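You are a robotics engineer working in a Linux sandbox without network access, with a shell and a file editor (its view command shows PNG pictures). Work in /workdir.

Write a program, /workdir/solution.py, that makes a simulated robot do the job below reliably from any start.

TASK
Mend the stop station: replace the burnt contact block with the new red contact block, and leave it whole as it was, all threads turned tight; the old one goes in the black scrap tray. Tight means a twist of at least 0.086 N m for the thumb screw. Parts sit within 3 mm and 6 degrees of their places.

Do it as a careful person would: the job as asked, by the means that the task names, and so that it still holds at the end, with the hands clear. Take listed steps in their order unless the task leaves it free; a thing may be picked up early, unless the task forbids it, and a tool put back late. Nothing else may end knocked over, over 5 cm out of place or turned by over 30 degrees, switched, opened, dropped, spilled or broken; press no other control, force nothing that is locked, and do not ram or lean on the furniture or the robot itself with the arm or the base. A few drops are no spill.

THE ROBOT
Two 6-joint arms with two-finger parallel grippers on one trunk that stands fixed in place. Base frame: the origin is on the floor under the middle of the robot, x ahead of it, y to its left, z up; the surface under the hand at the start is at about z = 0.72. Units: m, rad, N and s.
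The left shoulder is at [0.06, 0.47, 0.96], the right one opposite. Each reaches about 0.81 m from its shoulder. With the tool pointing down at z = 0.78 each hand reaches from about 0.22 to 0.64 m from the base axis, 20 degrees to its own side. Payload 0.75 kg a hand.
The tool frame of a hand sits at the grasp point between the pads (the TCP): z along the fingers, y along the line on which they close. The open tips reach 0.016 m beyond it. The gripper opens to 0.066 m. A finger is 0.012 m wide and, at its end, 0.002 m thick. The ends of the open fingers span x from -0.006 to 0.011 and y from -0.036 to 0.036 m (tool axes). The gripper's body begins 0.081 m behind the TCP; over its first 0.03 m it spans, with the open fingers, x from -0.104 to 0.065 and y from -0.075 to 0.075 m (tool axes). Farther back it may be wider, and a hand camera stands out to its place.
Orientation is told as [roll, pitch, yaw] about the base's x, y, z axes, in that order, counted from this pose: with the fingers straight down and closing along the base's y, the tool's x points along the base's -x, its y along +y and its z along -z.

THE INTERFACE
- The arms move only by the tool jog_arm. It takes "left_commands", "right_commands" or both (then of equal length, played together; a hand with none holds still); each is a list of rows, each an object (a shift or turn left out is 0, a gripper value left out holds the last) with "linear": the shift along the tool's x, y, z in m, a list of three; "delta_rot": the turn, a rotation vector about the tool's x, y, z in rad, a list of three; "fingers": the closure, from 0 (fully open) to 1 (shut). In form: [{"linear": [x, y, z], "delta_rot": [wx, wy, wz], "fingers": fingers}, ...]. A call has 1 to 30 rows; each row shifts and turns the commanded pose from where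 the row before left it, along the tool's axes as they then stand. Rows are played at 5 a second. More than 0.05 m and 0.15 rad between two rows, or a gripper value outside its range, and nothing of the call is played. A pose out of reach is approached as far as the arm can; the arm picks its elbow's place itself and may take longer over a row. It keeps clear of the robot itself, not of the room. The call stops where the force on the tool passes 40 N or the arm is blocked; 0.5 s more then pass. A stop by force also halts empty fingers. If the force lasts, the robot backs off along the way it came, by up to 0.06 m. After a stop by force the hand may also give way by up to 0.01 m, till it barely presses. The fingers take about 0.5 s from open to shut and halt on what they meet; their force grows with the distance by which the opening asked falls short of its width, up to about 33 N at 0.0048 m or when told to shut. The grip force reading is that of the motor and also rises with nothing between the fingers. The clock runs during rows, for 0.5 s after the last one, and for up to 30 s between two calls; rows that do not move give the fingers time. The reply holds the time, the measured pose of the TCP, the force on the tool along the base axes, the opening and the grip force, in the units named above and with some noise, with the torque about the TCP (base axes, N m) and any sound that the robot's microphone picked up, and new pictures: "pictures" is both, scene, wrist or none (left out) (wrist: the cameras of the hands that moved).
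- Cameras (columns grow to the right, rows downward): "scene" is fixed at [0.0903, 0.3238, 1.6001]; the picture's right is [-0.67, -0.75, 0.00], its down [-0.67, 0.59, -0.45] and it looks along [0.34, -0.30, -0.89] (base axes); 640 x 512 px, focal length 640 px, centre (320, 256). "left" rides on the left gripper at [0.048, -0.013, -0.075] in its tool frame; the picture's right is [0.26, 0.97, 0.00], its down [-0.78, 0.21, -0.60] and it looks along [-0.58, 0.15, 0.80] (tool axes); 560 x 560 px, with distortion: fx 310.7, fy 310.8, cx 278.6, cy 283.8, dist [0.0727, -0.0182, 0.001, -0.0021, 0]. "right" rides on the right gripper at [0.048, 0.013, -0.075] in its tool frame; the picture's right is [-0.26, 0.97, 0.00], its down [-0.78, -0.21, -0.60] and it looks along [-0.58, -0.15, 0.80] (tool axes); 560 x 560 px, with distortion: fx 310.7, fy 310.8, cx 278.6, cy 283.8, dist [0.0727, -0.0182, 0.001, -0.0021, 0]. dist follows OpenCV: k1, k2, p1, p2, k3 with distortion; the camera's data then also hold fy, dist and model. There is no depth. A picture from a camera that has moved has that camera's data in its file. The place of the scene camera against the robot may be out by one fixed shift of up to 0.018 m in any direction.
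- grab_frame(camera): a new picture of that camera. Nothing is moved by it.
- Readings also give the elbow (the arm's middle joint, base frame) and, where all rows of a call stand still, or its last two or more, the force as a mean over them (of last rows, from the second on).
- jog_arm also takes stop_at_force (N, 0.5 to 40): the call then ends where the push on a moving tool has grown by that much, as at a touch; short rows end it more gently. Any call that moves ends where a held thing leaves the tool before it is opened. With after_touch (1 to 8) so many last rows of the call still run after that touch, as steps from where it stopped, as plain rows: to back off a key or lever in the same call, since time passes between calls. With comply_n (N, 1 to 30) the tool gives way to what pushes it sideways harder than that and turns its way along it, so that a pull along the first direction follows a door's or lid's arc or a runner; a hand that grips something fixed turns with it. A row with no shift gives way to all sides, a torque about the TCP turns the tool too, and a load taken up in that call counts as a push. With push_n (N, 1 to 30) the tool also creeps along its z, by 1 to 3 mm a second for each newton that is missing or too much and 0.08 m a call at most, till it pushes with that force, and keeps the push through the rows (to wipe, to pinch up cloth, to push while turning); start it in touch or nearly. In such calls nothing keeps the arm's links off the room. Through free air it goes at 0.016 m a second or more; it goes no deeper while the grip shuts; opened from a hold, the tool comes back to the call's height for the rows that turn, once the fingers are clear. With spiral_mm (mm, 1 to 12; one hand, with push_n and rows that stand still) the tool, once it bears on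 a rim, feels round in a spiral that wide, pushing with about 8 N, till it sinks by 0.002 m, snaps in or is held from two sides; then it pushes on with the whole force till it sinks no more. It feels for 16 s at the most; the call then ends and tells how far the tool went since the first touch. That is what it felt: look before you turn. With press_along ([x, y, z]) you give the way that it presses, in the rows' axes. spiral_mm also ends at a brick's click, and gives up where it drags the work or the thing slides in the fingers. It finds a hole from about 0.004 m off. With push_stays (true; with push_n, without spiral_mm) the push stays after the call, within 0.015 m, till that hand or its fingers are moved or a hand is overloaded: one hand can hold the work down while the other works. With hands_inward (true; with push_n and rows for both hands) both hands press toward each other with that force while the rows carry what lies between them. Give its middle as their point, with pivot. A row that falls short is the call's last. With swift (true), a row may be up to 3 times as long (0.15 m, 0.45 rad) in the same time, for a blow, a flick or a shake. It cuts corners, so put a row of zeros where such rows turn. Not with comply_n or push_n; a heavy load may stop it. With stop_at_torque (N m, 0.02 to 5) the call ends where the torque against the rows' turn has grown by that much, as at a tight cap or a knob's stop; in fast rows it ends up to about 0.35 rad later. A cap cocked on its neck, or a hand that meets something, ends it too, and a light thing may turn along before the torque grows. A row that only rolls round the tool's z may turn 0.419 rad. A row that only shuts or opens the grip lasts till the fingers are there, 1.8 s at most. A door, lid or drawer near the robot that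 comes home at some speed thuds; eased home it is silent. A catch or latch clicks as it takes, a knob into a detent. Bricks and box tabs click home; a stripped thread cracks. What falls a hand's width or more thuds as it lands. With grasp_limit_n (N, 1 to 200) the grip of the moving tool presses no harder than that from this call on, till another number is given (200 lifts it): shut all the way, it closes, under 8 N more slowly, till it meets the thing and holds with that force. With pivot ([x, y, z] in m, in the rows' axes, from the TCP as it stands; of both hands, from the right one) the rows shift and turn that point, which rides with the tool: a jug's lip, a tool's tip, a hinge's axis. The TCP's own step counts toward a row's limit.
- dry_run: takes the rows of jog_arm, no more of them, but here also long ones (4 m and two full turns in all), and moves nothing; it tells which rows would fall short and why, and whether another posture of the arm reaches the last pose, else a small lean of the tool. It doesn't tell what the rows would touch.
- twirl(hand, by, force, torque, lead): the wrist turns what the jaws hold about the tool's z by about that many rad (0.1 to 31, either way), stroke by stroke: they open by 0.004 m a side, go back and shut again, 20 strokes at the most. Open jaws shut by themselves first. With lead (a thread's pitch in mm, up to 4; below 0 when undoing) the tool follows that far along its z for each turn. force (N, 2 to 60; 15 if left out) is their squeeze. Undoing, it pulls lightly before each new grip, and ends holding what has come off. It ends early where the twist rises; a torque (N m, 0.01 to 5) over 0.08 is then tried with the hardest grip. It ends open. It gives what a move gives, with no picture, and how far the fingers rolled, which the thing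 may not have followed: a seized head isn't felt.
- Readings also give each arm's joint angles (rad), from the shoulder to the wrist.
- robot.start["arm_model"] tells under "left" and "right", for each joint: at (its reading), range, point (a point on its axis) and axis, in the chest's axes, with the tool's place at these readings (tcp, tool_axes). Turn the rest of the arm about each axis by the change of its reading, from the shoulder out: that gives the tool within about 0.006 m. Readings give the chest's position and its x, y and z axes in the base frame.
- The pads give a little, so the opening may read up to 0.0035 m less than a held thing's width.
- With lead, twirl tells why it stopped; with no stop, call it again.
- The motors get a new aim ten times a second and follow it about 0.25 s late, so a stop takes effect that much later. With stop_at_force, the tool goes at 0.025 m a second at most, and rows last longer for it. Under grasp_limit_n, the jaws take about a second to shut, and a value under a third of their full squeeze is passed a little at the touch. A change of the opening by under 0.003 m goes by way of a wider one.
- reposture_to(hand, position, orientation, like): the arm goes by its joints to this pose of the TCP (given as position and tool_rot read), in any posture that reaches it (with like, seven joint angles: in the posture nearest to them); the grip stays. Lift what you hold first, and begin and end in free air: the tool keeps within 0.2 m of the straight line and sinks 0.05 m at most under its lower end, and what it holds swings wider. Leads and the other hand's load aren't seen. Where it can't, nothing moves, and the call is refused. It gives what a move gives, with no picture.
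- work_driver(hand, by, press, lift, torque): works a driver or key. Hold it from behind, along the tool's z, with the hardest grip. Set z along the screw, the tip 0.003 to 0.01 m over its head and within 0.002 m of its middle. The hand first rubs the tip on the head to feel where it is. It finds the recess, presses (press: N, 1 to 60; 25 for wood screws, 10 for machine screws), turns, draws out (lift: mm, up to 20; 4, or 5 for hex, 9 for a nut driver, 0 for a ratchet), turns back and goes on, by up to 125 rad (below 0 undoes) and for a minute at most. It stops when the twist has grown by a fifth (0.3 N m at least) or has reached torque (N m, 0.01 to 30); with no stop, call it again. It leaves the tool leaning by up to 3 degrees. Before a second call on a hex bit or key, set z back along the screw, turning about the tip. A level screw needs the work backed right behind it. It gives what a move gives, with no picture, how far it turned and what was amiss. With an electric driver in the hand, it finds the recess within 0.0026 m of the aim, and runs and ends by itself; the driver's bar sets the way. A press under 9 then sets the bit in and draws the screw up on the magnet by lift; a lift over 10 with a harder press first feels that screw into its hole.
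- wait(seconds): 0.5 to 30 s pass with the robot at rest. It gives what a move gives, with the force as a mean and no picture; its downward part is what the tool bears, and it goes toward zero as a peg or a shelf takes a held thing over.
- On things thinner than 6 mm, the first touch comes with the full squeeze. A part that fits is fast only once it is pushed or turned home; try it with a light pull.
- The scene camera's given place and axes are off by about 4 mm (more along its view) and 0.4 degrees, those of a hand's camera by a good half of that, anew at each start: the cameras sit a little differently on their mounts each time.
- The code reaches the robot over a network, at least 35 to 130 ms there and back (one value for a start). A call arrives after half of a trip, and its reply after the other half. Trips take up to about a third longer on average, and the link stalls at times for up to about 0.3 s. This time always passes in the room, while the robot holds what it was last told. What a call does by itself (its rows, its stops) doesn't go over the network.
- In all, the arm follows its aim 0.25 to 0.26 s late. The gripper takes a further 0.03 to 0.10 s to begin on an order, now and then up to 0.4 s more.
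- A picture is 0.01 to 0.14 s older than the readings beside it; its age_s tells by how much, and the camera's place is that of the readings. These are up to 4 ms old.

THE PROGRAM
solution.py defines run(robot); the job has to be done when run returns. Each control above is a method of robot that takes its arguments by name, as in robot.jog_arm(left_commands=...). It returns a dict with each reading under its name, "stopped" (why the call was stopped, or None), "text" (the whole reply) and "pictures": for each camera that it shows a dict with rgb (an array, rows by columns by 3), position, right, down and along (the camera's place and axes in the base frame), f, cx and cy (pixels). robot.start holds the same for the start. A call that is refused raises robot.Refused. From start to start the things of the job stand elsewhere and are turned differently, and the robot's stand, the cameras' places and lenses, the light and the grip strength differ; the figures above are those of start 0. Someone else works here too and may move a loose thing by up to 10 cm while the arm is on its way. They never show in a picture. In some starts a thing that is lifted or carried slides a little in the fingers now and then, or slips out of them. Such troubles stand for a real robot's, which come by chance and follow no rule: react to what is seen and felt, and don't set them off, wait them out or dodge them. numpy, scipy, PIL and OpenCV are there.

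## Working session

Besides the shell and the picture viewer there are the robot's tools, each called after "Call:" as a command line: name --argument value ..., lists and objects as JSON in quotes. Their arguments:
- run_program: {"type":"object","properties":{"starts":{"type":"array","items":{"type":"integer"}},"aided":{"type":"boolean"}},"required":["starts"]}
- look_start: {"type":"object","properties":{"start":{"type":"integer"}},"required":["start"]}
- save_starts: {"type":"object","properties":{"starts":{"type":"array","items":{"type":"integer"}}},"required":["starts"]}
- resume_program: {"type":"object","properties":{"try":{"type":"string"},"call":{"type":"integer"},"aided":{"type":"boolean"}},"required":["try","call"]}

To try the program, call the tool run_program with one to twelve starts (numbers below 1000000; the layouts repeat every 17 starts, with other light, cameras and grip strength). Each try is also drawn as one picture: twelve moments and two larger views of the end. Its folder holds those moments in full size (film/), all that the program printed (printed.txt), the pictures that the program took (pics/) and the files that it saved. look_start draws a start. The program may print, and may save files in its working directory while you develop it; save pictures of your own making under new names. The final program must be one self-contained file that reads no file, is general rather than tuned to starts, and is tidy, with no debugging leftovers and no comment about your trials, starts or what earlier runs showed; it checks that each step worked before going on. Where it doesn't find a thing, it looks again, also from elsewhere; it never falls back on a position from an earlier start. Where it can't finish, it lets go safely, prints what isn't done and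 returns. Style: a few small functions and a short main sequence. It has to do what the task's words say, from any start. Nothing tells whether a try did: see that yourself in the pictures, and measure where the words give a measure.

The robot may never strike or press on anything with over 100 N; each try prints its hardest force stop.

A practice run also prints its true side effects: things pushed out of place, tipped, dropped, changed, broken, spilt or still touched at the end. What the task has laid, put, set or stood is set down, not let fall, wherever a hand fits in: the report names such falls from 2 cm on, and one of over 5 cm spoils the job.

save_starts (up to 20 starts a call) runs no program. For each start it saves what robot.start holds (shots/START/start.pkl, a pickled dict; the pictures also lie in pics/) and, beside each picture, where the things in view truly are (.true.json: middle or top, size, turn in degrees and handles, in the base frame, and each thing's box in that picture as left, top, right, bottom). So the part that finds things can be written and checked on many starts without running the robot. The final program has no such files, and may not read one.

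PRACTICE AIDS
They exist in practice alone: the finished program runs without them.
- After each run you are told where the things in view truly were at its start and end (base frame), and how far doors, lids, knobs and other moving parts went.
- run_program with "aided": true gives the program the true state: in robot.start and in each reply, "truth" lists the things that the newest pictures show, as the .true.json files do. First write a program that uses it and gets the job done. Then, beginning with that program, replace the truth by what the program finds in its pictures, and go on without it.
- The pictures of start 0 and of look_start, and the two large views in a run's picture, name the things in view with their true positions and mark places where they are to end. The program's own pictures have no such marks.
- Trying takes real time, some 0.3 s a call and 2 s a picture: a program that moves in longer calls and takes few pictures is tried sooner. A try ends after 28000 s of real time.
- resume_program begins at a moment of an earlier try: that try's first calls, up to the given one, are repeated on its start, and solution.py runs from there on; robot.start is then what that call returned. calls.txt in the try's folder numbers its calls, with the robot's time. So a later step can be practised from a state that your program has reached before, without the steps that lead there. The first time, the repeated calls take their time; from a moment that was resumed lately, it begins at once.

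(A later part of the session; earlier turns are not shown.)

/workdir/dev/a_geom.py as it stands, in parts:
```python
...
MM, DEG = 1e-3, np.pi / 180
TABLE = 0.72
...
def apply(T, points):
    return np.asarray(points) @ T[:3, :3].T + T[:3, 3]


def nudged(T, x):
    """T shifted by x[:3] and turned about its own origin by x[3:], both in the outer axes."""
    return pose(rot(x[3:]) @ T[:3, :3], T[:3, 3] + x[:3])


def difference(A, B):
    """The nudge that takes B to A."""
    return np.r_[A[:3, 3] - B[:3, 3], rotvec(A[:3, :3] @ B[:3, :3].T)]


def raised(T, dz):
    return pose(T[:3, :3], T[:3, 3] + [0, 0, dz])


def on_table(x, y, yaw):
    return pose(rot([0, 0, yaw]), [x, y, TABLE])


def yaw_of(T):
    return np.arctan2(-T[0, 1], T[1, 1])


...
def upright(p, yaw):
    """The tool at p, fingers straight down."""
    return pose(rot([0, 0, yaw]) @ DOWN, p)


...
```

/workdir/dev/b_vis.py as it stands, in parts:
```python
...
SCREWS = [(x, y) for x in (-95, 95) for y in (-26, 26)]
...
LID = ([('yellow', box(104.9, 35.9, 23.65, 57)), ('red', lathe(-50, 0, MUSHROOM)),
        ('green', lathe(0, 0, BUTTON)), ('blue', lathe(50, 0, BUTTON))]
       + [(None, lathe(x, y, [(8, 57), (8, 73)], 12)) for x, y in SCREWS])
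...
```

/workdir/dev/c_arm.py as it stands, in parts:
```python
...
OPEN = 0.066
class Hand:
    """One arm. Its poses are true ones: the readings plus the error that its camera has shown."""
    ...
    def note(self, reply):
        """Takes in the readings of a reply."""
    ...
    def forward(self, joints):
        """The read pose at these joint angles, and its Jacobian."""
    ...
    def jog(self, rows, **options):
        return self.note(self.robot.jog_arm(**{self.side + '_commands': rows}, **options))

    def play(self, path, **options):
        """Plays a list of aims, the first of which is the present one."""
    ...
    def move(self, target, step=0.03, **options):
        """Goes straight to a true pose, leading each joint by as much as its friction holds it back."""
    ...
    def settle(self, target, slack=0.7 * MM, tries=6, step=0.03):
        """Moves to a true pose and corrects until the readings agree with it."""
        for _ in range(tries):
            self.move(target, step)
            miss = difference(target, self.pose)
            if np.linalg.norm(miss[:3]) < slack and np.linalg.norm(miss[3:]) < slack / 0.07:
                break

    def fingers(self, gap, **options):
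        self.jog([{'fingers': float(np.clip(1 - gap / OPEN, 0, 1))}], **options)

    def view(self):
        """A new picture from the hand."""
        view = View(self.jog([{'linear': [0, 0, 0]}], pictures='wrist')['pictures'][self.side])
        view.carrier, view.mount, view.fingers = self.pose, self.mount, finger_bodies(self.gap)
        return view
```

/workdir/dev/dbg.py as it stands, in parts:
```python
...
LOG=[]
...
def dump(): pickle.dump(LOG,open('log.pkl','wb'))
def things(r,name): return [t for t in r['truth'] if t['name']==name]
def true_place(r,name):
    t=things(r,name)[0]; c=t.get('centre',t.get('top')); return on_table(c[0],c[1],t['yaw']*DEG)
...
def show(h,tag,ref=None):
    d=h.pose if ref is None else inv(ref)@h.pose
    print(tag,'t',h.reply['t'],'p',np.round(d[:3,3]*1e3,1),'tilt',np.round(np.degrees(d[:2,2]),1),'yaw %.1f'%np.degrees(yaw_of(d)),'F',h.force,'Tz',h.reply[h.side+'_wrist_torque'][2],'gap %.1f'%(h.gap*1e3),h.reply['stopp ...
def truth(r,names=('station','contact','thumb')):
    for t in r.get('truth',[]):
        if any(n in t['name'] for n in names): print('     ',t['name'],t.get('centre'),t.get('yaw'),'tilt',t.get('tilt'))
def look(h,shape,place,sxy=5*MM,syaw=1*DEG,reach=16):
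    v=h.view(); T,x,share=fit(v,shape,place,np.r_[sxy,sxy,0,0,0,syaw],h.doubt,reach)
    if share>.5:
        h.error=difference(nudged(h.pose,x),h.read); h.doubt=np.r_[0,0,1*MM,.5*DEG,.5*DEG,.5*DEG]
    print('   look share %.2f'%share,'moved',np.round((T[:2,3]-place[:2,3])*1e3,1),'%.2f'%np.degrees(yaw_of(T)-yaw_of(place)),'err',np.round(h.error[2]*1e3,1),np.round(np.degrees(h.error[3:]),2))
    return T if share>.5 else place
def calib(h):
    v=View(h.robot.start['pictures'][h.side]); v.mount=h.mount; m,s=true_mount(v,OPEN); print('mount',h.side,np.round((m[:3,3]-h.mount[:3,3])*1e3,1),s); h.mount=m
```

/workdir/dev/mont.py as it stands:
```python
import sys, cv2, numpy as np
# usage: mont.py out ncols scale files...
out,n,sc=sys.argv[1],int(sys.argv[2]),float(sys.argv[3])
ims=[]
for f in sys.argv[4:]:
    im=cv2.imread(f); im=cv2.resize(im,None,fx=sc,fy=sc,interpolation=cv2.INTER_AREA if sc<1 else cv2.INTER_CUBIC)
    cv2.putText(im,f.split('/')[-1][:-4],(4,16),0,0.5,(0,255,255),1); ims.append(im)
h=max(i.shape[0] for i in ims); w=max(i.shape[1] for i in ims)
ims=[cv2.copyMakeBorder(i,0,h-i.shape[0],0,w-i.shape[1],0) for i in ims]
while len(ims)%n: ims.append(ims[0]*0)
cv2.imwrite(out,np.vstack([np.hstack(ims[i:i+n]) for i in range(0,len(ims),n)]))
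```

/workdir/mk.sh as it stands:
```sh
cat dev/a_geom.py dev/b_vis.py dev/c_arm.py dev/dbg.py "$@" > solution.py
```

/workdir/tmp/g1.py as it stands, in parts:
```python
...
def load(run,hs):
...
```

```bash
cd /workdir; grep -v '^      ' runs/007_start0/printed.txt | cut -c1-260; cat runs/007_start0/calls.txt | awk '{printf "%s:%s:%s ",$1,$2,substr($4,1,3)}'; ls runs/007_start0/pics | grep png | tr '\n' ' '
```

```text
mount left [-2.2 -1.8 -1. ] 0.7708333333333334
mount right [0.6 3.1 2.2] 0.9791666666666666
   look share 0.98 moved [-1.1 -0.2] 0.02 err 0.2 [ 1.87 -1.38 -0.3 ]
   look share 0.98 moved [-0.1 -0.1] -0.00 err 0.3 [ 1.9  -1.39 -0.3 ]
mid t 11.6 p [ -0.2   0.9 130.8] tilt [0.1 0.4] yaw 90.1 F [ 1.1 -1.9  1.3] Tz 0.02 gap 65.9  
   look share 0.98 moved [0.5 0.3] 0.19 err -0.2 [ 1.82 -1.13 -0.35]
mid t 19.9 p [  0.3   0.8 131.1] tilt [0.2 0.1] yaw 175.9 F [ 1.6 -2.4  0.1] Tz -0.03 gap 65.9  
   look share 0.98 moved [-0.3  0.7] 0.02 err -0.5 [ 2.28 -1.08 -0.36]
mid t 29.5 p [ -0.2  -0.5 130.1] tilt [0. 0.] yaw 3.8 F [-5.9  5.  -2.3] Tz 0.0 gap 65.9  
   look share 0.96 moved [-0.7 -1. ] -0.02 err -0.2 [ 1.8  -0.77 -0.36]
mid t 37.5 p [ -0.2  -0.8 129.3] tilt [-0.1 -0.1] yaw 90.0 F [ 1.1 -0.4 -1.3] Tz -0.03 gap 65.9  
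   look share 0.99 moved [ 1.  -0.2] 0.01 err -0.2 [ 1.83 -1.2  -0.36]
over t 44.0 p [-95.4 -26.6 104. ] tilt [-0.1 -0.1] yaw 89.7 F [-8.5  5.   1.6] Tz -0.06 gap 65.9  
   look share 1.00 moved [0.4 0.1] 0.14 err 0.5 [ 1.72 -0.74 -0.4 ]
over t 46.7 p [-95.1 -25.8  92.4] tilt [-0.1 -0.1] yaw 89.6 F [ 1.9 -1.3  4.8] Tz 0.03 gap 30.2  
   look share 1.00 moved [0.3 0.4] 0.00 err 0.4 [ 1.85 -0.9  -0.41]
down t 52.7 p [-94.2 -25.6  78.2] tilt [-0.2 -0.1] yaw 89.7 F [ 6.5 -4.8 -3.4] Tz 0.05 gap 30.2  
   look share 1.00 moved [-0.1  0.2] 0.03 err 0.3 [ 1.98 -0.99 -0.41]
twirl t 127.0 p [-95.2 -25.   75.9] tilt [0.7 0.8] yaw -122.0 F [ 1.7 -0.8  0.8] Tz 0.03 gap 66.1  ['fingers rolled: -3.002', 'strokes: 4']
   look share 0.99 moved [-0.   0.4] 0.07 err -0.1 [ 2.22 -0.46 -0.44]
twirl t 199.4 p [-94.5 -22.   73.3] tilt [ 1.2 -0.1] yaw -110.0 F [0.9 0.9 1.9] Tz -0.09 gap 66.1  ['fingers rolled: -0.768', 'strokes: 3']
   look share 1.00 moved [0.9 0.1] -0.55 err 0.1 [ 2.24 -0.02 -0.33]
twirl t 209.7 p [-96.5 -23.7  73.1] tilt [ 1.2 -0.5] yaw -107.6 F [0.4 1.5 4. ] Tz 0.17 gap 20.9 the jaws are shut, and hold nothing ['fingers rolled: 0.0', 'strokes: 0', 'stopped: the jaws are shut, and hold nothing']
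   look share 1.00 moved [-0.3 -1.1] -0.12 err 0.2 [ 2.27 -0.08 -0.29]
twirl t 212.8 p [-97.7 -25.   73.2] tilt [ 0.7 -0.7] yaw -106.9 F [-4.   3.8  4.5] Tz 0.2 gap 20.3 the jaws are shut, and hold nothing ['fingers rolled: 0.0', 'strokes: 0', 'stopped: the jaws are shut, and hold nothing']
   look share 1.00 moved [ 0.1 -0.2] 0.03 err 0.1 [ 2.3   0.02 -0.3 ]
1:2.4:jog 2:4.6:jog 3:5.4:jog 4:6.5:jog 5:7.7:jog 6:8.4:jog 7:9.2:jog 8:10.0:jog 9:10.8:jog 10:11.6:jog 11:12.4:jog 12:15.8:jog 13:16.7:jog 14:17.5:jog 15:18.3:jog 16:19.1:jog 17:19.9:jog 18:20.7:jog 19:26.3:jog 20:27.1:jog 21:27.9:jog 22:28.7:jog 23:29.5:jog 24:30.3:jog 25:33.5:jog 26:34.3:jog 27:35.1:jog 28:35.9:jog 29:36.7:jog 30:37.5:jog 31:38.3:jog 32:40.0:jog 33:40.8:jog 34:41.6:jog 35:42.4:jog 36:43.2:jog 37:44.0:jog 38:44.8:jog 39:45.9:jog 40:46.7:jog 41:47.5:jog 42:48.6:jog 43:49.4:jog 44:50.1:jog 45:51.1:jog 46:51.9:jog 47:52.7:jog 48:53.5:jog 49:127.0:twi 50:127.8:jog 51:199.4:twi 52:200.2:jog 53:209.7:twi 54:210.6:jog 55:212.8:twi 56:213.6:jog 000_left.png 000_right.png 000_scene.png 003_left.png 005_left.png 013_left.png 021_left.png 028_left.png 036_left.png 044_left.png 048_left.png 056_left.png 059_left.png 062_left.png 064_left.png 067_left.png 
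```

```bash
cd /workdir; P=runs/007_start0/pics; python3 dev/mont.py tmp/m.png 3 0.8 $P/056_left.png $P/059_left.png $P/064_left.png
```

```text
(no output)
```

View /workdir/tmp/m.png

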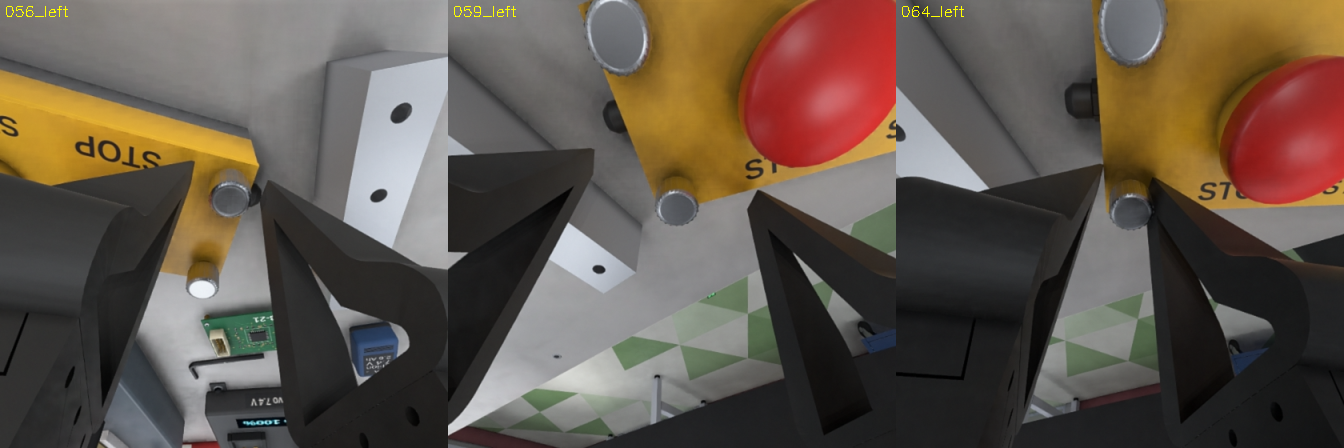

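```bash
cd /workdir; python3 - <<'E'
s=open('dev/c_arm.py').read()
s=s.replace("""    def fingers(self""","""    def relax(self):
        \"\"\"Takes the lead off the joints, so that they do not creep on.\"\"\"
        self.play([self.forward(self.joints + self.lead)[0], self.forward(self.joints)[0]])
        self.lead = np.zeros(6)

    def roll_rows(self, angle, rate=0.41):
        n = int(abs(angle) / rate) + 1
        return [{'delta_rot': [0, 0, angle / n]} for _ in range(n)]

    def fingers(self""")
open('dev/c_arm.py','w').write(s)
E
cat > dev/e5.py <<'E'
def run(robot):
  try:
    L=Hand(robot,'left'); R=Hand(robot,'right'); calib(L); calib(R)
    S=true_place(robot.start,'stop station lid'); yaw=yaw_of(S)+np.pi/2
    R.move(upright([0.3,-0.2,1.0],0))
    L.move(upright(S[:3,3]+[0,0,.17],yaw)); S=look(L,LID,S,reach=40); S=look(L,LID,S)
    at=lambda x,y,z,a=0: upright(apply(S,np.array([x,y,z])*MM),a)
    x,y=-95,-26
    a0=-2.6-0.6
    L.settle(at(x,y,100,a0)); show(L,'over',S); S=look(L,LID,S)
    L.fingers(0.025)
    L.settle(at(x,y,92,a0)); show(L,'over',S); S=look(L,LID,S)
    z=79
    for k in range(12):
        L.settle(at(x,y,z,a0),step=.007); show(L,'down',S); L.relax(); show(L,'relax',S)
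        L.jog([{'fingers':1}],grasp_limit_n=15); show(L,'grip',S)
        L.jog(L.roll_rows(-5.2)); show(L,'rolled',S)
        L.jog([{'fingers':1-.025/OPEN}]+L.roll_rows(5.2)); show(L,'back',S)
        S=look(L,LID,S); 
        t=min(things(L.reply,'thumb screw'),key=lambda t:np.linalg.norm(t['centre'][:2]-apply(S,[x*MM,y*MM,0])[:2])); print('   SCREW',t['centre'],t['yaw'],t['tilt'],things(L.reply,'stop station base')[0]['centre'],things(L.reply,'stop station base')[0]['yaw'])
        z=79+(t['centre'][2]-.762)*1e3
  finally: dump()
E
sh mk.sh dev/e5.py
```

```text
(no output)
```

Call:
run_program --starts '[0]' --aided true

```text
start 0: the program ran to its end; ended at 171 s after 109 calls; force stops 0; side effects: none; picture: runs/008_start0/film.png
truly, at the start (base frame, m): stop station base middle [0.372, 0.187, 0.741], turned -113.0 degrees; stop station lid middle [0.368, 0.179, 0.764], turned -113.0 degrees; red contact block middle [0.361, -0.006, 0.735], turned -170.0 degrees; red button head middle [0.387, 0.225, 0.789], turned -113.0 degrees; green button head middle [0.368, 0.179, 0.784], turned -113.0 degrees; blue button head middle [0.349, 0.133, 0.784], turned -113.0 degrees; thumb screw middle [0.381, 0.277, 0.762], turned -113.0 degrees; thumb screw middle [0.429, 0.257, 0.762], turned -113.0 degrees; thumb screw middle [0.308, 0.101, 0.762], turned -113.0 degrees; thumb screw middle [0.356, 0.081, 0.762], turned -113.0 degrees; black scrap tray top [0.459, -0.04, 0.724], turned -104.0 degrees; screw stand middle [0.42, 0.345, 0.744], turned -90.0 degrees; circuit board middle [0.58, 0.28, 0.729], turned -86.0 degrees; small white cup middle [0.58, 0.5, 0.759], turned -90.0 degrees; battery pack middle [0.62, 0.4, 0.731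], turned -80.0 degrees; hex key middle [0.655, 0.24, 0.722], turned -85.0 degrees
truly, at the end (base frame, m): stop station base middle [0.37, 0.188, 0.741], turned -112.0 degrees; stop station lid middle [0.367, 0.18, 0.764], turned -112.0 degrees; red contact block middle [0.361, -0.006, 0.735], turned -170.0 degrees; red button head middle [0.386, 0.226, 0.789], turned -112.0 degrees; green button head middle [0.367, 0.18, 0.784], turned -112.0 degrees; blue button head middle [0.348, 0.133, 0.784], turned -112.0 degrees; thumb screw middle [0.378, 0.278, 0.767], turned -145.0 degrees; thumb screw middle [0.426, 0.258, 0.762], turned -112.0 degrees; thumb screw middle [0.308, 0.101, 0.762], turned -112.0 degrees; thumb screw middle [0.356, 0.082, 0.762], turned -112.0 degrees; black scrap tray top [0.459, -0.04, 0.724], turned -104.0 degrees; screw stand middle [0.42, 0.345, 0.744], turned -90.0 degrees; circuit board middle [0.58, 0.28, 0.729], turned -86.0 degrees; test button middle [0.592, 0.11, 0.772], slid to -0.0 (shut 0.0, open 0.004); battery pack middle [0.62, 0.4, 0.731], turned -80.0 degrees; hex key middle [0.655, 0.24, 0.722], turned -85.0 degrees
truly, parts that move: test button slides from 0 (shut) to 4 (open) mm: -0 at the start, -0 to -0 on the way, -0 at the end; flash button slides from 0 (shut) to 4 (open) mm: -0 at the start, -0 to -0 on the way, -0 at the end
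-71.5 F [-2.1  1.1 -3.2] Tz 0.06 gap 25.3  
relax t 124.2 p [-94.6 -24.8  84.7] tilt [0.1 0.2] yaw -71.5 F [ 2.1 -0.8 -1.6] Tz 0.06 gap 25.3  
grip t 125.6 p [-94.9 -24.8  84.7] tilt [0.1 0.2] yaw -71.5 F [ 3.8 -1.8 -0.2] Tz 0.04 gap 15.1  
rolled t 128.8 p [-94.4 -25.1  84.9] tilt [0.1 0.2] yaw -134.2 F [ 2.2 -1.4  0. ] Tz -0.08 gap 15.0  
back t 132.4 p [-94.4 -24.2  85.1] tilt [0.1 0.3] yaw -71.3 F [-3.   1.8 -0.2] Tz -0.01 gap 24.8  
   look share 0.93 moved [ 0.2 -0.3] 0.02 err 0.3 [ 1.71 -0.33 -0.57]
   SCREW [0.379, 0.277, 0.767] 40.0 0 [0.371, 0.188, 0.741] -112.0
down t 136.2 p [-95.  -25.6  84. ] tilt [0.  0.1] yaw -71.3 F [ 7.5 -4.1 -5. ] Tz -0.06 gap 24.8  
relax t 137.0 p [-94.8 -24.7  84. ] tilt [0.1 0.3] yaw -71.3 F [ 5.4 -2.6 -0.5] Tz -0.07 gap 24.8  
grip t 138.6 p [-95.3 -24.8  84. ] tilt [0.1 0.3] yaw -71.3 F [ 2.4 -1.6 -0.5] Tz -0.02 gap 15.2  
rolled t 141.7 p [-95.4 -25.6  84. ] tilt [0.  0.2] yaw -133.9 F [ 3.7 -2.  -0.3] Tz 0.01 gap 15.2  
back t 145.7 p [-95.7 -26.1  84. ] tilt [-0.1  0.1] yaw -70.7 F [ 1.1 -0.7  0.6] Tz -0.01 gap 24.8  
   look share 0.95 moved [-0.2  0.2] -0.09 err 0.2 [ 1.76 -0.32 -0.54]
   SCREW [0.379, 0.277, 0.767] -21.0 0 [0.371, 0.188, 0.741] -112.0
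down t 147.5 p [-95.1 -25.7  84. ] tilt [-0. -0.] yaw -71.4 F [-2.8  1.9 -1.8] Tz -0.07 gap 24.8  
relax t 148.2 p [-95.1 -25.7  84. ] tilt [0.1 0. ] yaw -71.4 F [-2.2  2.5 -0.3] Tz -0.05 gap 24.8  
grip t 149.7 p [-95.4 -25.6  84. ] tilt [-0.   0.1] yaw -71.5 F [0.2 0.6 0.2] Tz 0.01 gap 14.8  
rolled t 152.9 p [-95.1 -26.   84.3] tilt [-0.  -0.1] yaw -133.9 F [-0.6  0.2 -0.1] Tz 0.07 gap 14.8  
back t 156.3 p [-94.8 -25.9  84.4] tilt [ 0.  -0.1] yaw -71.5 F [ 2.2 -1.3  0. ] Tz -0.06 gap 24.9  
   look share 0.97 moved [0.1 0.1] 0.09 err 0.3 [ 1.75 -0.34 -0.56]
   SCREW [0.379, 0.277, 0.767] -84.0 0 [0.371, 0.188, 0.741] -112.0
down t 161.3 p [-95.3 -25.9  83.9] tilt [-0.   0.1] yaw -71.2 F [-1.4  0.9  0.2] Tz -0.05 gap 24.9  
relax t 162.1 p [-95.5 -27.8  83.9] tilt [-0.1 -0.5] yaw -71.1 F [-4.2  2.4 -1. ] Tz -0.07 gap 24.9  
grip t 163.9 p [-95.  -26.7  84.1] tilt [ 0.  -0.2] yaw -71.3 F [ 0.4 -0.5  0.3] Tz -0.1 gap 15.0  
rolled t 167.1 p [-95.6 -26.9  84. ] tilt [-0.  -0.3] yaw -133.7 F [-1.4  1.   0.6] Tz -0.05 gap 15.0  
back t 170.7 p [-95.2 -27.7  84. ] tilt [-0.  -0.5] yaw -70.9 F [-3.1  1.7 -1.5] Tz -0.08 gap 25.1  
   look share 0.96 moved [-0.7  0.2] 0.32 err 0.4 [ 1.67 -0.37 -0.63]
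   SCREW [0.378, 0.278, 0.767] -145.0 0 [0.37, 0.188, 0.741] -112.0
```

```bash
cd /workdir; grep SCREW runs/008_start0/printed.txt; grep -E '^(down|relax|back|rolled)' runs/008_start0/printed.txt | head -24 | cut -c1-120;  ls runs/008_start0/pics | grep png | tr '\n' ' '
```

```text
   SCREW [0.38, 0.277, 0.763] -175.0 0 [0.371, 0.187, 0.741] -113.0
   SCREW [0.38, 0.277, 0.763] 122.0 0 [0.371, 0.188, 0.741] -112.0
   SCREW [0.38, 0.277, 0.764] 59.0 0 [0.371, 0.188, 0.741] -112.0
   SCREW [0.38, 0.277, 0.765] -5.0 0 [0.371, 0.187, 0.741] -112.0
   SCREW [0.38, 0.277, 0.765] -68.0 0 [0.371, 0.188, 0.741] -112.0
   SCREW [0.379, 0.277, 0.766] -131.0 0 [0.371, 0.188, 0.741] -112.0
   SCREW [0.379, 0.277, 0.767] 167.0 0 [0.371, 0.188, 0.741] -112.0
   SCREW [0.379, 0.277, 0.767] 103.0 0 [0.371, 0.188, 0.741] -112.0
   SCREW [0.379, 0.277, 0.767] 40.0 0 [0.371, 0.188, 0.741] -112.0
   SCREW [0.379, 0.277, 0.767] -21.0 0 [0.371, 0.188, 0.741] -112.0
   SCREW [0.379, 0.277, 0.767] -84.0 0 [0.371, 0.188, 0.741] -112.0
   SCREW [0.378, 0.278, 0.767] -145.0 0 [0.37, 0.188, 0.741] -112.0
down t 22.6 p [-94.3 -26.2  79.2] tilt [ 0.2 -0.2] yaw -70.8 F [ 1.3 -1.7  2.9] Tz -0.01 gap 24.9  
relax t 23.4 p [-94.1 -26.4  78.9] tilt [ 0.2 -0.3] yaw -70.6 F [-1.8  1.7 -0.4] Tz -0.05 gap 24.9  
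rolled t 28.2 p [-96.2 -26.4  79.4] tilt [ 0.1 -0.5] yaw -133.4 F [0.  0.7 2.4] Tz -0.11 gap 14.6  
back t 31.8 p [-93.7 -26.1  79.9] tilt [ 0.3 -0.3] yaw -70.6 F [ 2.  -2.1  0.7] Tz -0.08 gap 24.9  
down t 36.0 p [-95.2 -26.1  79.5] tilt [-0.1  0. ] yaw -70.9 F [ 1.1  0.  -5.6] Tz 0.05 gap 24.9  
relax t 36.8 p [-95.5 -25.6  79.6] tilt [-0.2  0.2] yaw -71.0 F [ 1.6 -1.7 -1. ] Tz 0.02 gap 24.9  
rolled t 41.5 p [-95.4 -25.7  80.4] tilt [-0.2  0.1] yaw -133.3 F [ 3.  -2.8  1.3] Tz 0.04 gap 14.9  
back t 45.9 p [-95.5 -25.8  80.4] tilt [-0.2  0.1] yaw -70.2 F [ 2.  -0.3 -2. ] Tz 0.04 gap 25.1  
down t 47.7 p [-95.2 -25.6  80.4] tilt [-0.1  0.1] yaw -71.0 F [-2.6  1.2  2.1] Tz -0.01 gap 25.1  
relax t 48.5 p [-95.  -26.5  79.9] tilt [ 0.  -0.1] yaw -71.0 F [-4.3  1.2 -1.5] Tz -0.03 gap 25.1  
rolled t 53.1 p [-95.3 -25.5  80.7] tilt [0. 0.] yaw -133.7 F [-4.2  2.5 -0.1] Tz -0.07 gap 14.8  
back t 57.1 p [-94.7 -25.6  80.6] tilt [0.1 0.1] yaw -70.9 F [-1.8  1.  -2.6] Tz -0.03 gap 24.8  
down t 58.9 p [-94.9 -25.4  80.8] tilt [-0.   0.2] yaw -71.2 F [ 4.9 -3.2 -2.5] Tz 0.03 gap 24.8  
relax t 59.6 p [-94.9 -24.8  80.9] tilt [-0.   0.4] yaw -71.2 F [ 3.9 -2.1 -1.7] Tz 0.0 gap 24.8  
rolled t 64.4 p [-94.7 -25.   81.3] tilt [-0.1  0.4] yaw -133.8 F [-0.4  0.4  0.4] Tz -0.08 gap 14.8  
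back t 68.1 p [-94.6 -25.1  81.3] tilt [-0.   0.4] yaw -71.0 F [-0.7 -0.6 -1. ] Tz 0.09 gap 25.0  
down t 70.6 p [-94.8 -26.3  81.6] tilt [ 0. -0.] yaw -70.9 F [ 3.7 -2.2 -5.1] Tz 0.04 gap 25.0  
relax t 71.4 p [-95.6 -25.8  81.4] tilt [-0.2  0. ] yaw -71.0 F [-2.   1.1 -0.9] Tz 0.07 gap 25.0  
rolled t 76.3 p [-95.2 -26.1  81.9] tilt [-0.1 -0.1] yaw -133.4 F [ 1.  -1.6  0.5] Tz -0.15 gap 14.4  
back t 80.0 p [-95.1 -26.   81.6] tilt [-0.1  0.1] yaw -70.7 F [ 1.2 -0.2 -0.9] Tz -0.01 gap 24.8  
down t 81.8 p [-94.9 -26.3  81.8] tilt [ 0. -0.] yaw -71.0 F [ 0.4 -0.9 -1.6] Tz -0.06 gap 24.8  
relax t 82.6 p [-94.9 -26.3  81.8] tilt [ 0. -0.] yaw -71.0 F [ 1.1  0.3 -0.4] Tz -0.05 gap 24.8  
rolled t 87.1 p [-95.8 -26.8  82.4] tilt [-0.  -0.3] yaw -134.0 F [-2.3  1.   2.2] Tz -0.08 gap 15.1  
back t 90.8 p [-96.1 -25.3  82.4] tilt [-0.1  0.2] yaw -70.6 F [ 1.8 -0.6 -0.7] Tz 0.08 gap 25.1  
000_left.png 000_right.png 000_scene.png 003_left.png 005_left.png 010_left.png 018_left.png 027_left.png 038_left.png 046_left.png 054_left.png 063_left.png 071_left.png 081_left.png 093_left.png 106_left.png 116_left.png 123_left.png 134_left.png 
```

```bash
cd /workdir; cat >> dev/dbg.py <<'E'
def roll_yaw(h,p,q6):
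    out=p-h.shoulder; az=np.arctan2(out[1],out[0])
    return az+q6*np.sign(h.axes[5,2])+h.error[5]
def undo(h,S,x,y,n=9):
    at=lambda z: upright(apply(S,np.array([x,y,z])*MM),a0)
    a0=roll_yaw(h,apply(S,[x*MM,y*MM,0]),-2.6*np.sign(h.axes[5,2]))
    h.move(at(110)); h.fingers(0.025)
    h.settle(at(95),1.5*MM); S=look(h,LID,S)
    for k in range(n):
        z=79+min(5,.66*k)
        if k==0 or np.linalg.norm(difference(at(z),h.pose)[:3])>1.2*MM: h.settle(at(z),step=.007); h.relax()
        h.jog([{'fingers':1}]+h.roll_rows(-5.2)+[{'linear':[0,0,0]}]*2+[{'fingers':1-.025/OPEN}]+h.roll_rows(5.2),grasp_limit_n=15)
        if k%3==0: S=look(h,LID,S)
    h.move(at(115))
    return S
E
cat > dev/e6.py <<'E'
def run(robot):
  try:
    L=Hand(robot,'left'); R=Hand(robot,'right'); calib(L); calib(R)
    S=true_place(robot.start,'stop station lid'); yaw=yaw_of(S)+np.pi/2
    R.move(upright([0.3,-0.2,1.0],0))
    L.move(upright(S[:3,3]+[0,0,.17],yaw)); S=look(L,LID,S,reach=40); S=look(L,LID,S)
    for x,y in SCREWS: S=undo(L,S,x,y); truth(L.reply,['thumb'])
    L.fingers(OPEN); L.move(upright(S[:3,3]+[0,0,.15],yaw)); S=look(L,LID,S)
    print('CALLS',len(LOG)-2)
    at=lambda x,y,z,a=0: upright(apply(S,np.array([x,y,z])*MM),yaw_of(S)+a)
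    a=np.pi
    L.settle(at(-3,0,100,a)); L.fingers(.045); S=look(L,LID,S)
    L.settle(at(-3,0,75,a),step=.007); L.relax(); show(L,'at',S); L.view()
    L.jog([{'fingers':1}],grasp_limit_n=200); show(L,'grip',S); L.view()
    R.move(upright([0.33,-0.0,.85],np.pi/2-.3))
    for z in (85,100,130,180):
        L.move(at(-3,0,z,a),step=.01); show(L,'up',S); L.view(); R.view(); truth(R.reply)
    L.move(raised(nudged(L.pose,np.r_[-.05,.17,0,0,0,0]),.03),pictures='both'); truth(L.reply); R.view()
  finally: dump()
E
sh mk.sh dev/e6.py
```

```text
(no output)
```

Call:
run_program --starts '[0]' --aided true

```text
start 0: the program ran to its end; ended at 436 s after 205 calls; force stops 0; side effects: station lid is still touched; picture: runs/009_start0/film.png
truly, at the start (base frame, m): stop station base middle [0.372, 0.187, 0.741], turned -113.0 degrees; stop station lid middle [0.368, 0.179, 0.764], turned -113.0 degrees; red contact block middle [0.361, -0.006, 0.735], turned -170.0 degrees; red button head middle [0.387, 0.225, 0.789], turned -113.0 degrees; green button head middle [0.368, 0.179, 0.784], turned -113.0 degrees; blue button head middle [0.349, 0.133, 0.784], turned -113.0 degrees; thumb screw middle [0.381, 0.277, 0.762], turned -113.0 degrees; thumb screw middle [0.429, 0.257, 0.762], turned -113.0 degrees; thumb screw middle [0.308, 0.101, 0.762], turned -113.0 degrees; thumb screw middle [0.356, 0.081, 0.762], turned -113.0 degrees; black scrap tray top [0.459, -0.04, 0.724], turned -104.0 degrees; screw stand middle [0.42, 0.345, 0.744], turned -90.0 degrees; circuit board middle [0.58, 0.28, 0.729], turned -86.0 degrees; small white cup middle [0.58, 0.5, 0.759], turned -90.0 degrees; battery pack middle [0.62, 0.4, 0.731],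 turned -80.0 degrees; hex key middle [0.655, 0.24, 0.722], turned -85.0 degrees
truly, at the end (base frame, m): stop station base middle [0.367, 0.189, 0.741], turned -114.0 degrees; white shield plate middle [0.363, 0.181, 0.761], turned -114.0 degrees; stop station lid middle [0.315, 0.347, 0.902], turned -114.0 degrees; red contact block middle [0.361, -0.006, 0.735], turned -170.0 degrees; red button head middle [0.335, 0.393, 0.927], turned -114.0 degrees; green button head middle [0.314, 0.348, 0.922], turned -114.0 degrees; blue button head middle [0.294, 0.302, 0.923], turned -114.0 degrees; thumb screw middle [0.329, 0.444, 0.899], turned 33.0 degrees; thumb screw middle [0.377, 0.423, 0.9], turned 39.0 degrees; thumb screw middle [0.253, 0.271, 0.901], turned 39.0 degrees; thumb screw middle [0.3, 0.249, 0.902], turned 38.0 degrees; black scrap tray top [0.459, -0.04, 0.724], turned -104.0 degrees; black scrap tray middle [0.459, -0.04, 0.732], turned -104.0 degrees; screw stand middle [0.42, 0.345, 0.744], turned -90.0 degrees; flash button middle [0.592, 0.06, 0.772], slid to -0.0 (shut 0.0, open 0.004); test button middle [0.592, 0.11, 0.772], slid to -0.0 (shut 0.0, open 0.004)
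truly, parts that move: test button slides from 0 (shut) to 4 (open) mm: -0 at the start, -0 to -0 on the way, -0 at the end; flash button slides from 0 (shut) to 4 (open) mm: -0 at the start, -0 to -0 on the way, -0 at the end
] tilt [-0.1  0. ] yaw 179.9 F [ 0.4 -0.8 -0.8] Tz -0.02 gap 44.5  
grip t 417.5 p [-3.6 -0.1 75. ] tilt [-0.1  0. ] yaw 179.9 F [-3.1  2.   1.1] Tz 0.02 gap 29.7  
up t 421.9 p [-4.3 -2.2 79.3] tilt [-0.1 -0.8] yaw -179.8 F [  1.1  -0.8 -11.6] Tz -0.12 gap 29.7  
      stop station base [0.367, 0.189, 0.741] -114.0 tilt 0
      stop station lid [0.363, 0.182, 0.769] -114.0 tilt 1
      red contact block [0.361, -0.006, 0.735] -170.0 tilt 0
      thumb screw [0.378, 0.278, 0.767] 36.0 tilt 1
      thumb screw [0.425, 0.257, 0.767] 38.0 tilt 1
      thumb screw [0.301, 0.105, 0.767] 40.0 tilt 1
      thumb screw [0.348, 0.084, 0.767] 38.0 tilt 0
up t 424.7 p [-4.1 -2.4 97.4] tilt [ 0.1 -0.9] yaw -179.7 F [  1.4  -0.5 -11.8] Tz 0.04 gap 29.7  
      stop station base [0.367, 0.189, 0.741] -114.0 tilt 0
      stop station lid [0.363, 0.181, 0.787] -114.0 tilt 1
      red contact block [0.361, -0.006, 0.735] -170.0 tilt 0
      thumb screw [0.377, 0.279, 0.785] 33.0 tilt 1
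      thumb screw [0.425, 0.257, 0.785] 40.0 tilt 1
      thumb screw [0.301, 0.105, 0.786] 39.0 tilt 1
      thumb screw [0.349, 0.083, 0.785] 38.0 tilt 1
up t 427.7 p [ -3.1  -2.5 129.4] tilt [-0.2 -0.3] yaw -179.7 F [  0.2  -0.3 -10.9] Tz 0.03 gap 29.7  
      stop station base [0.367, 0.189, 0.741] -114.0 tilt 0
      stop station lid [0.363, 0.181, 0.819] -114.0 tilt 0
      red contact block [0.361, -0.006, 0.735] -170.0 tilt 0
      thumb screw [0.378, 0.278, 0.817] 33.0 tilt 0
      thumb screw [0.425, 0.257, 0.817] 40.0 tilt 0
      thumb screw [0.302, 0.104, 0.817] 40.0 tilt 0
      thumb screw [0.349, 0.083, 0.817] 38.0 tilt 0
up t 431.1 p [ -2.5  -1.1 180.2] tilt [-0.1 -0.1] yaw 179.8 F [  0.7  -1.4 -10.5] Tz 0.08 gap 29.7  
      stop station base [0.367, 0.189, 0.741] -114.0 tilt 0
      stop station lid [0.365, 0.18, 0.87] -114.0 tilt 0
      red contact block [0.361, -0.006, 0.735] -170.0 tilt 0
      thumb screw [0.379, 0.277, 0.868] 33.0 tilt 0
      thumb screw [0.427, 0.256, 0.869] 39.0 tilt 0
      thumb screw [0.303, 0.103, 0.868] 39.0 tilt 0
      thumb screw [0.35, 0.082, 0.868] 38.0 tilt 0
      stop station base [0.367, 0.189, 0.741] -114.0 tilt 0
      stop station lid [0.315, 0.347, 0.903] -114.0 tilt 1
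      red contact block [0.361, -0.006, 0.735] -170.0 tilt 0
      thumb screw [0.33, 0.444, 0.899] 33.0 tilt 1
      thumb screw [0.378, 0.423, 0.9] 39.0 tilt 1
      thumb screw [0.253, 0.27, 0.901] 39.0 tilt 1
      thumb screw [0.301, 0.249, 0.902] 38.0 tilt 1
```

```bash
cd /workdir; P=runs/009_start0/pics; grep CALLS runs/009_start0/printed.txt; ls $P | grep png | tail -16 | tr '\n' ' '; python3 dev/mont.py tmp/m.png 3 1 $(ls $P/*.png | tail -11 | sed -n '1p;3p;6p;8p;9p;11p'); python3 -c "
import pickle
L=pickle.load(open('runs/009_start0/log.pkl','rb'))
for t in L[-1]['reply']['truth']: print(t)
for l in L:
    e=[x for x in l['reply']['text'].split('\n') if not x.startswith(('left','right','chest','t:'))]
    if e: print(l['reply']['t'],e)" | cut -c1-220
```

```text
CALLS 180
203_left.png 212_left.png 218_left.png 221_left.png 223_left.png 226_left.png 227_right.png 229_left.png 230_right.png 232_left.png 233_right.png 235_left.png 236_right.png 237_left.png 237_scene.png 238_right.png {'name': 'stop station base', 'centre': [0.367, 0.189, 0.741], 'size': [0.228, 0.072, 0.042], 'yaw': -114.0, 'tilt': 0, 'foot_top_z': [0.72, 0.762]}
{'name': 'white shield plate', 'centre': [0.363, 0.181, 0.761], 'size': [0.164, 0.058, 0.014], 'yaw': -114.0, 'tilt': 0, 'foot_top_z': [0.754, 0.769]}
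{'name': 'stop station lid', 'centre': [0.315, 0.347, 0.902], 'size': [0.21, 0.072, 0.044], 'yaw': -114.0, 'tilt': 1, 'foot_top_z': [0.879, 0.926]}
{'name': 'red contact block', 'centre': [0.361, -0.006, 0.735], 'size': [0.014, 0.034, 0.03], 'yaw': -170.0, 'tilt': 0, 'foot_top_z': [0.72, 0.75]}
{'name': 'red button head', 'centre': [0.335, 0.393, 0.927], 'size': [0.038, 0.038, 0.034], 'yaw': -114.0, 'tilt': 1, 'foot_top_z': [0.909, 0.945]}
{'name': 'green button head', 'centre': [0.315, 0.348, 0.922], 'size': [0.025, 0.025, 0.023], 'yaw': -114.0, 'tilt': 1, 'foot_top_z': [0.91, 0.934]}
{'name': 'blue button head', 'centre': [0.294, 0.302, 0.923], 'size': [0.025, 0.025, 0.023], 'yaw': -114.0, 'tilt': 1, 'foot_top_z': [0.911, 0.934]}
{'name': 'thumb screw', 'centre': [0.329, 0.444, 0.899], 'size': [0.016, 0.016, 0.06], 'yaw': 33.0, 'tilt': 1, 'foot_top_z': [0.869, 0.929]}
{'name': 'thumb screw', 'centre': [0.377, 0.423, 0.9], 'size': [0.016, 0.016, 0.06], 'yaw': 39.0, 'tilt': 1, 'foot_top_z': [0.87, 0.93]}
{'name': 'thumb screw', 'centre': [0.253, 0.271, 0.901], 'size': [0.016, 0.016, 0.06], 'yaw': 39.0, 'tilt': 1, 'foot_top_z': [0.871, 0.931]}
{'name': 'thumb screw', 'centre': [0.3, 0.249, 0.902], 'size': [0.016, 0.016, 0.06], 'yaw': 38.0, 'tilt': 1, 'foot_top_z': [0.872, 0.932]}
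{'name': 'black scrap tray', 'top': [0.459, -0.04, 0.724], 'size': [0.094, 0.069], 'yaw': -104.0}
{'name': 'black scrap tray', 'centre': [0.459, -0.04, 0.732], 'size': [0.1, 0.075, 0.024], 'yaw': -104.0, 'tilt': 0, 'foot_top_z': [0.72, 0.744]}
{'name': 'screw stand', 'centre': [0.42, 0.345, 0.744], 'size': [0.028, 0.14, 0.048], 'yaw': -90.0, 'tilt': 0, 'foot_top_z': [0.72, 0.768]}
{'name': 'flash button', 'centre': [0.592, 0.06, 0.772], 'handles': [[0.592, 0.06, 0.777]], 'moves': 'slides', 'axis': [0.0, 0.0, -1.0], 'now': -0.0, 'shut_open': [0.0, 0.004]}
{'name': 'test button', 'centre': [0.592, 0.11, 0.772], 'handles': [[0.592, 0.11, 0.777]], 'moves': 'slides', 'axis': [0.0, 0.0, -1.0], 'now': -0.0, 'shut_open': [0.0, 0.004]}
```

View /workdir/tmp/m.png

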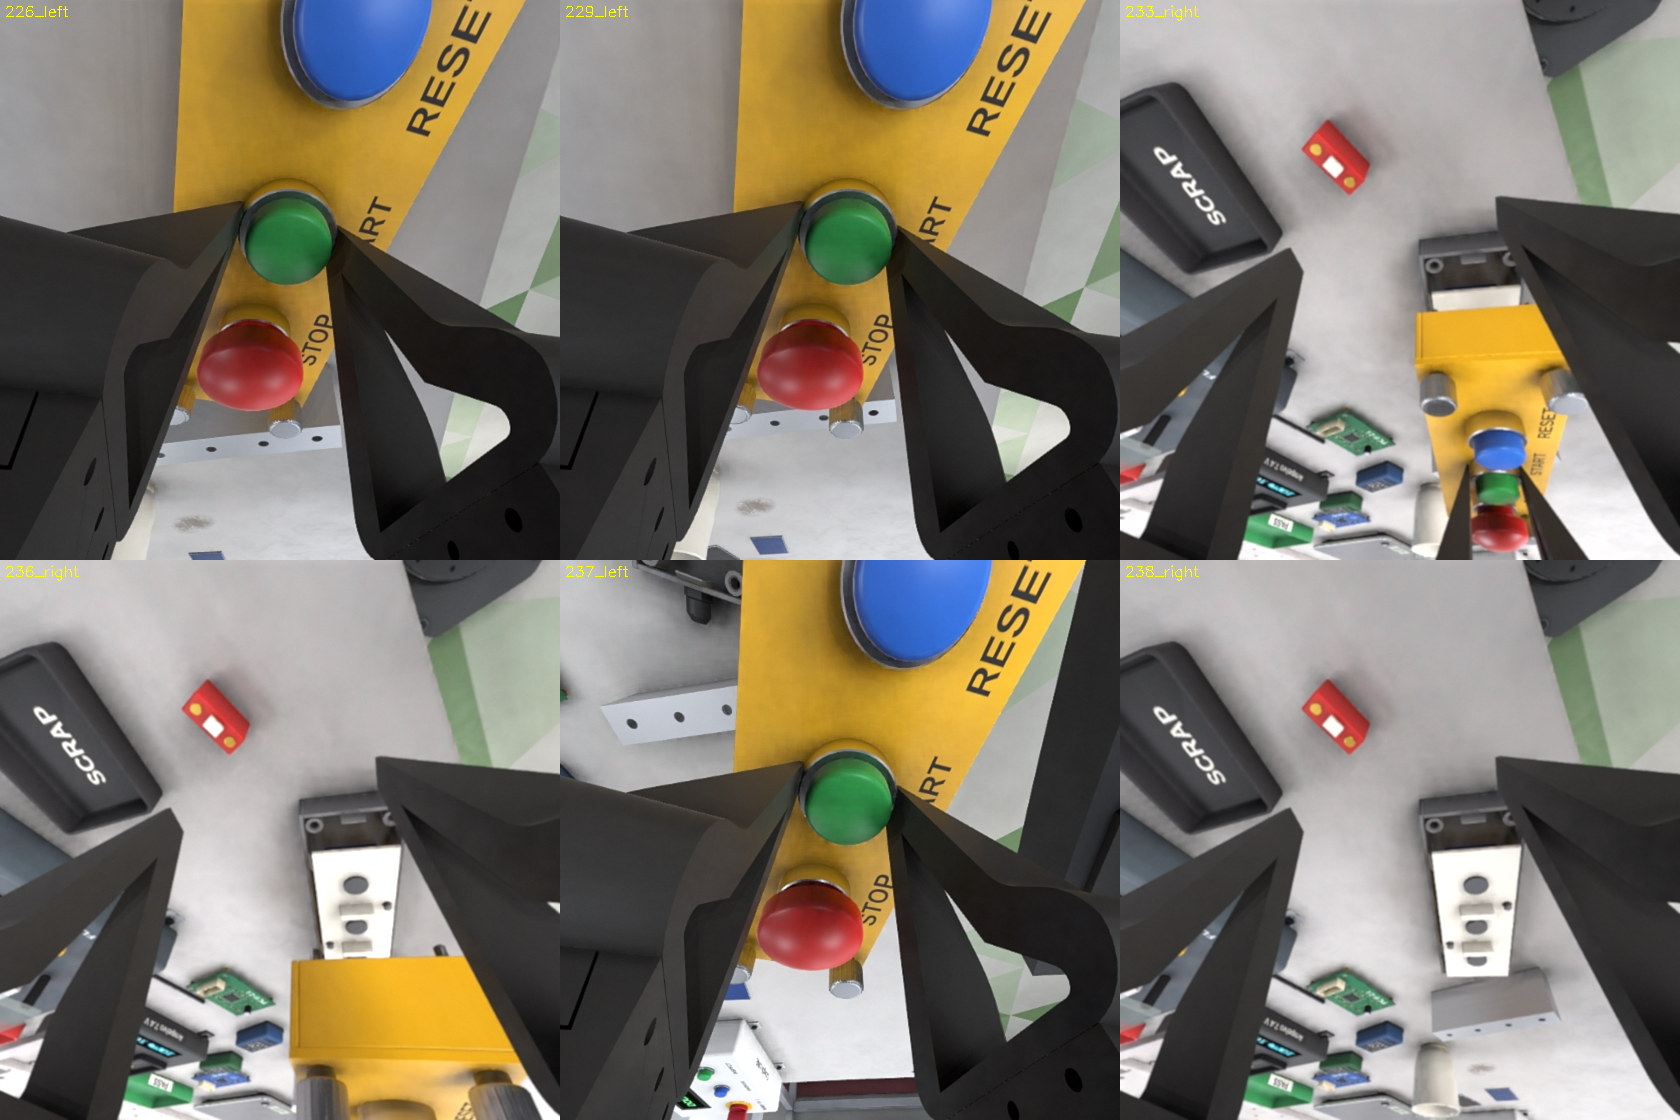

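```bash
cd /workdir; cat >> dev/dbg.py <<'E'
def resume(robot,run):
    """Hands with the calibration of an earlier try."""
    old=pickle.load(open(f'/workdir/runs/{run}/log.pkl','rb')); now=robot.start; first=old[0]['reply']
    robot.start=first; H=[Hand(robot,'left'),Hand(robot,'right')]
    for h in H:
        l=[l for l in old if l['side']==h.side and l['reply']['t']<=now['t']+.01][-1]
        if l['mount'] is not None: h.mount=l['mount']; h.error=l['error']
        else: calib(h)
        if h.error.any(): h.doubt=np.r_[0,0,1*MM,.5*DEG,.5*DEG,.5*DEG]
        h.note(now)
    return H
E
cat > dev/e7.py <<'E'
def run(robot):
  try:
    print(robot.start.keys())
    L,R=resume(robot,'009_start0')
    S=on_table(.363,.181,-114*DEG)
    R.move(upright([0.3,-0.2,1.0],0))
    at=lambda x,y,z,a=0: upright(apply(S,np.array([x,y,z])*MM),yaw_of(S)+a)
    P=lambda z: upright([.31,.45,TABLE+z*MM],np.pi/2)
    L.move(P(170)); L.settle(P(75),2*MM); show(L,'over'); 
    for z in (65,60,55,50,45):
        L.move(P(z),step=.005); show(L,'down'); L.view(); truth(L.reply,['lid','thumb'])
    L.fingers(.045); L.move(P(150)); L.view(); truth(L.reply,['lid','thumb']); L.fingers(OPEN)
    for x,y,z,a in [(0,0,150,1.57),(0,0,110,1.57),(0,0,80,1.57),(0,-50,80,1.57),(0,-80,60,1.57),(0,-80,90,1.57),(-80,-20,90,1.57),(80,-20,90,1.57),(80,0,90,3.14),(130,0,80,3.14),(0,0,90,3.14),(-70,0,90,0)]:
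        L.move(at(x,y,z,a)); L.view()
    L.move(at(0,0,150,1.57),pictures='both'); truth(L.reply,['plate','base'])
  finally: dump()
E
sh mk.sh dev/e7.py
```

```text
(no output)
```

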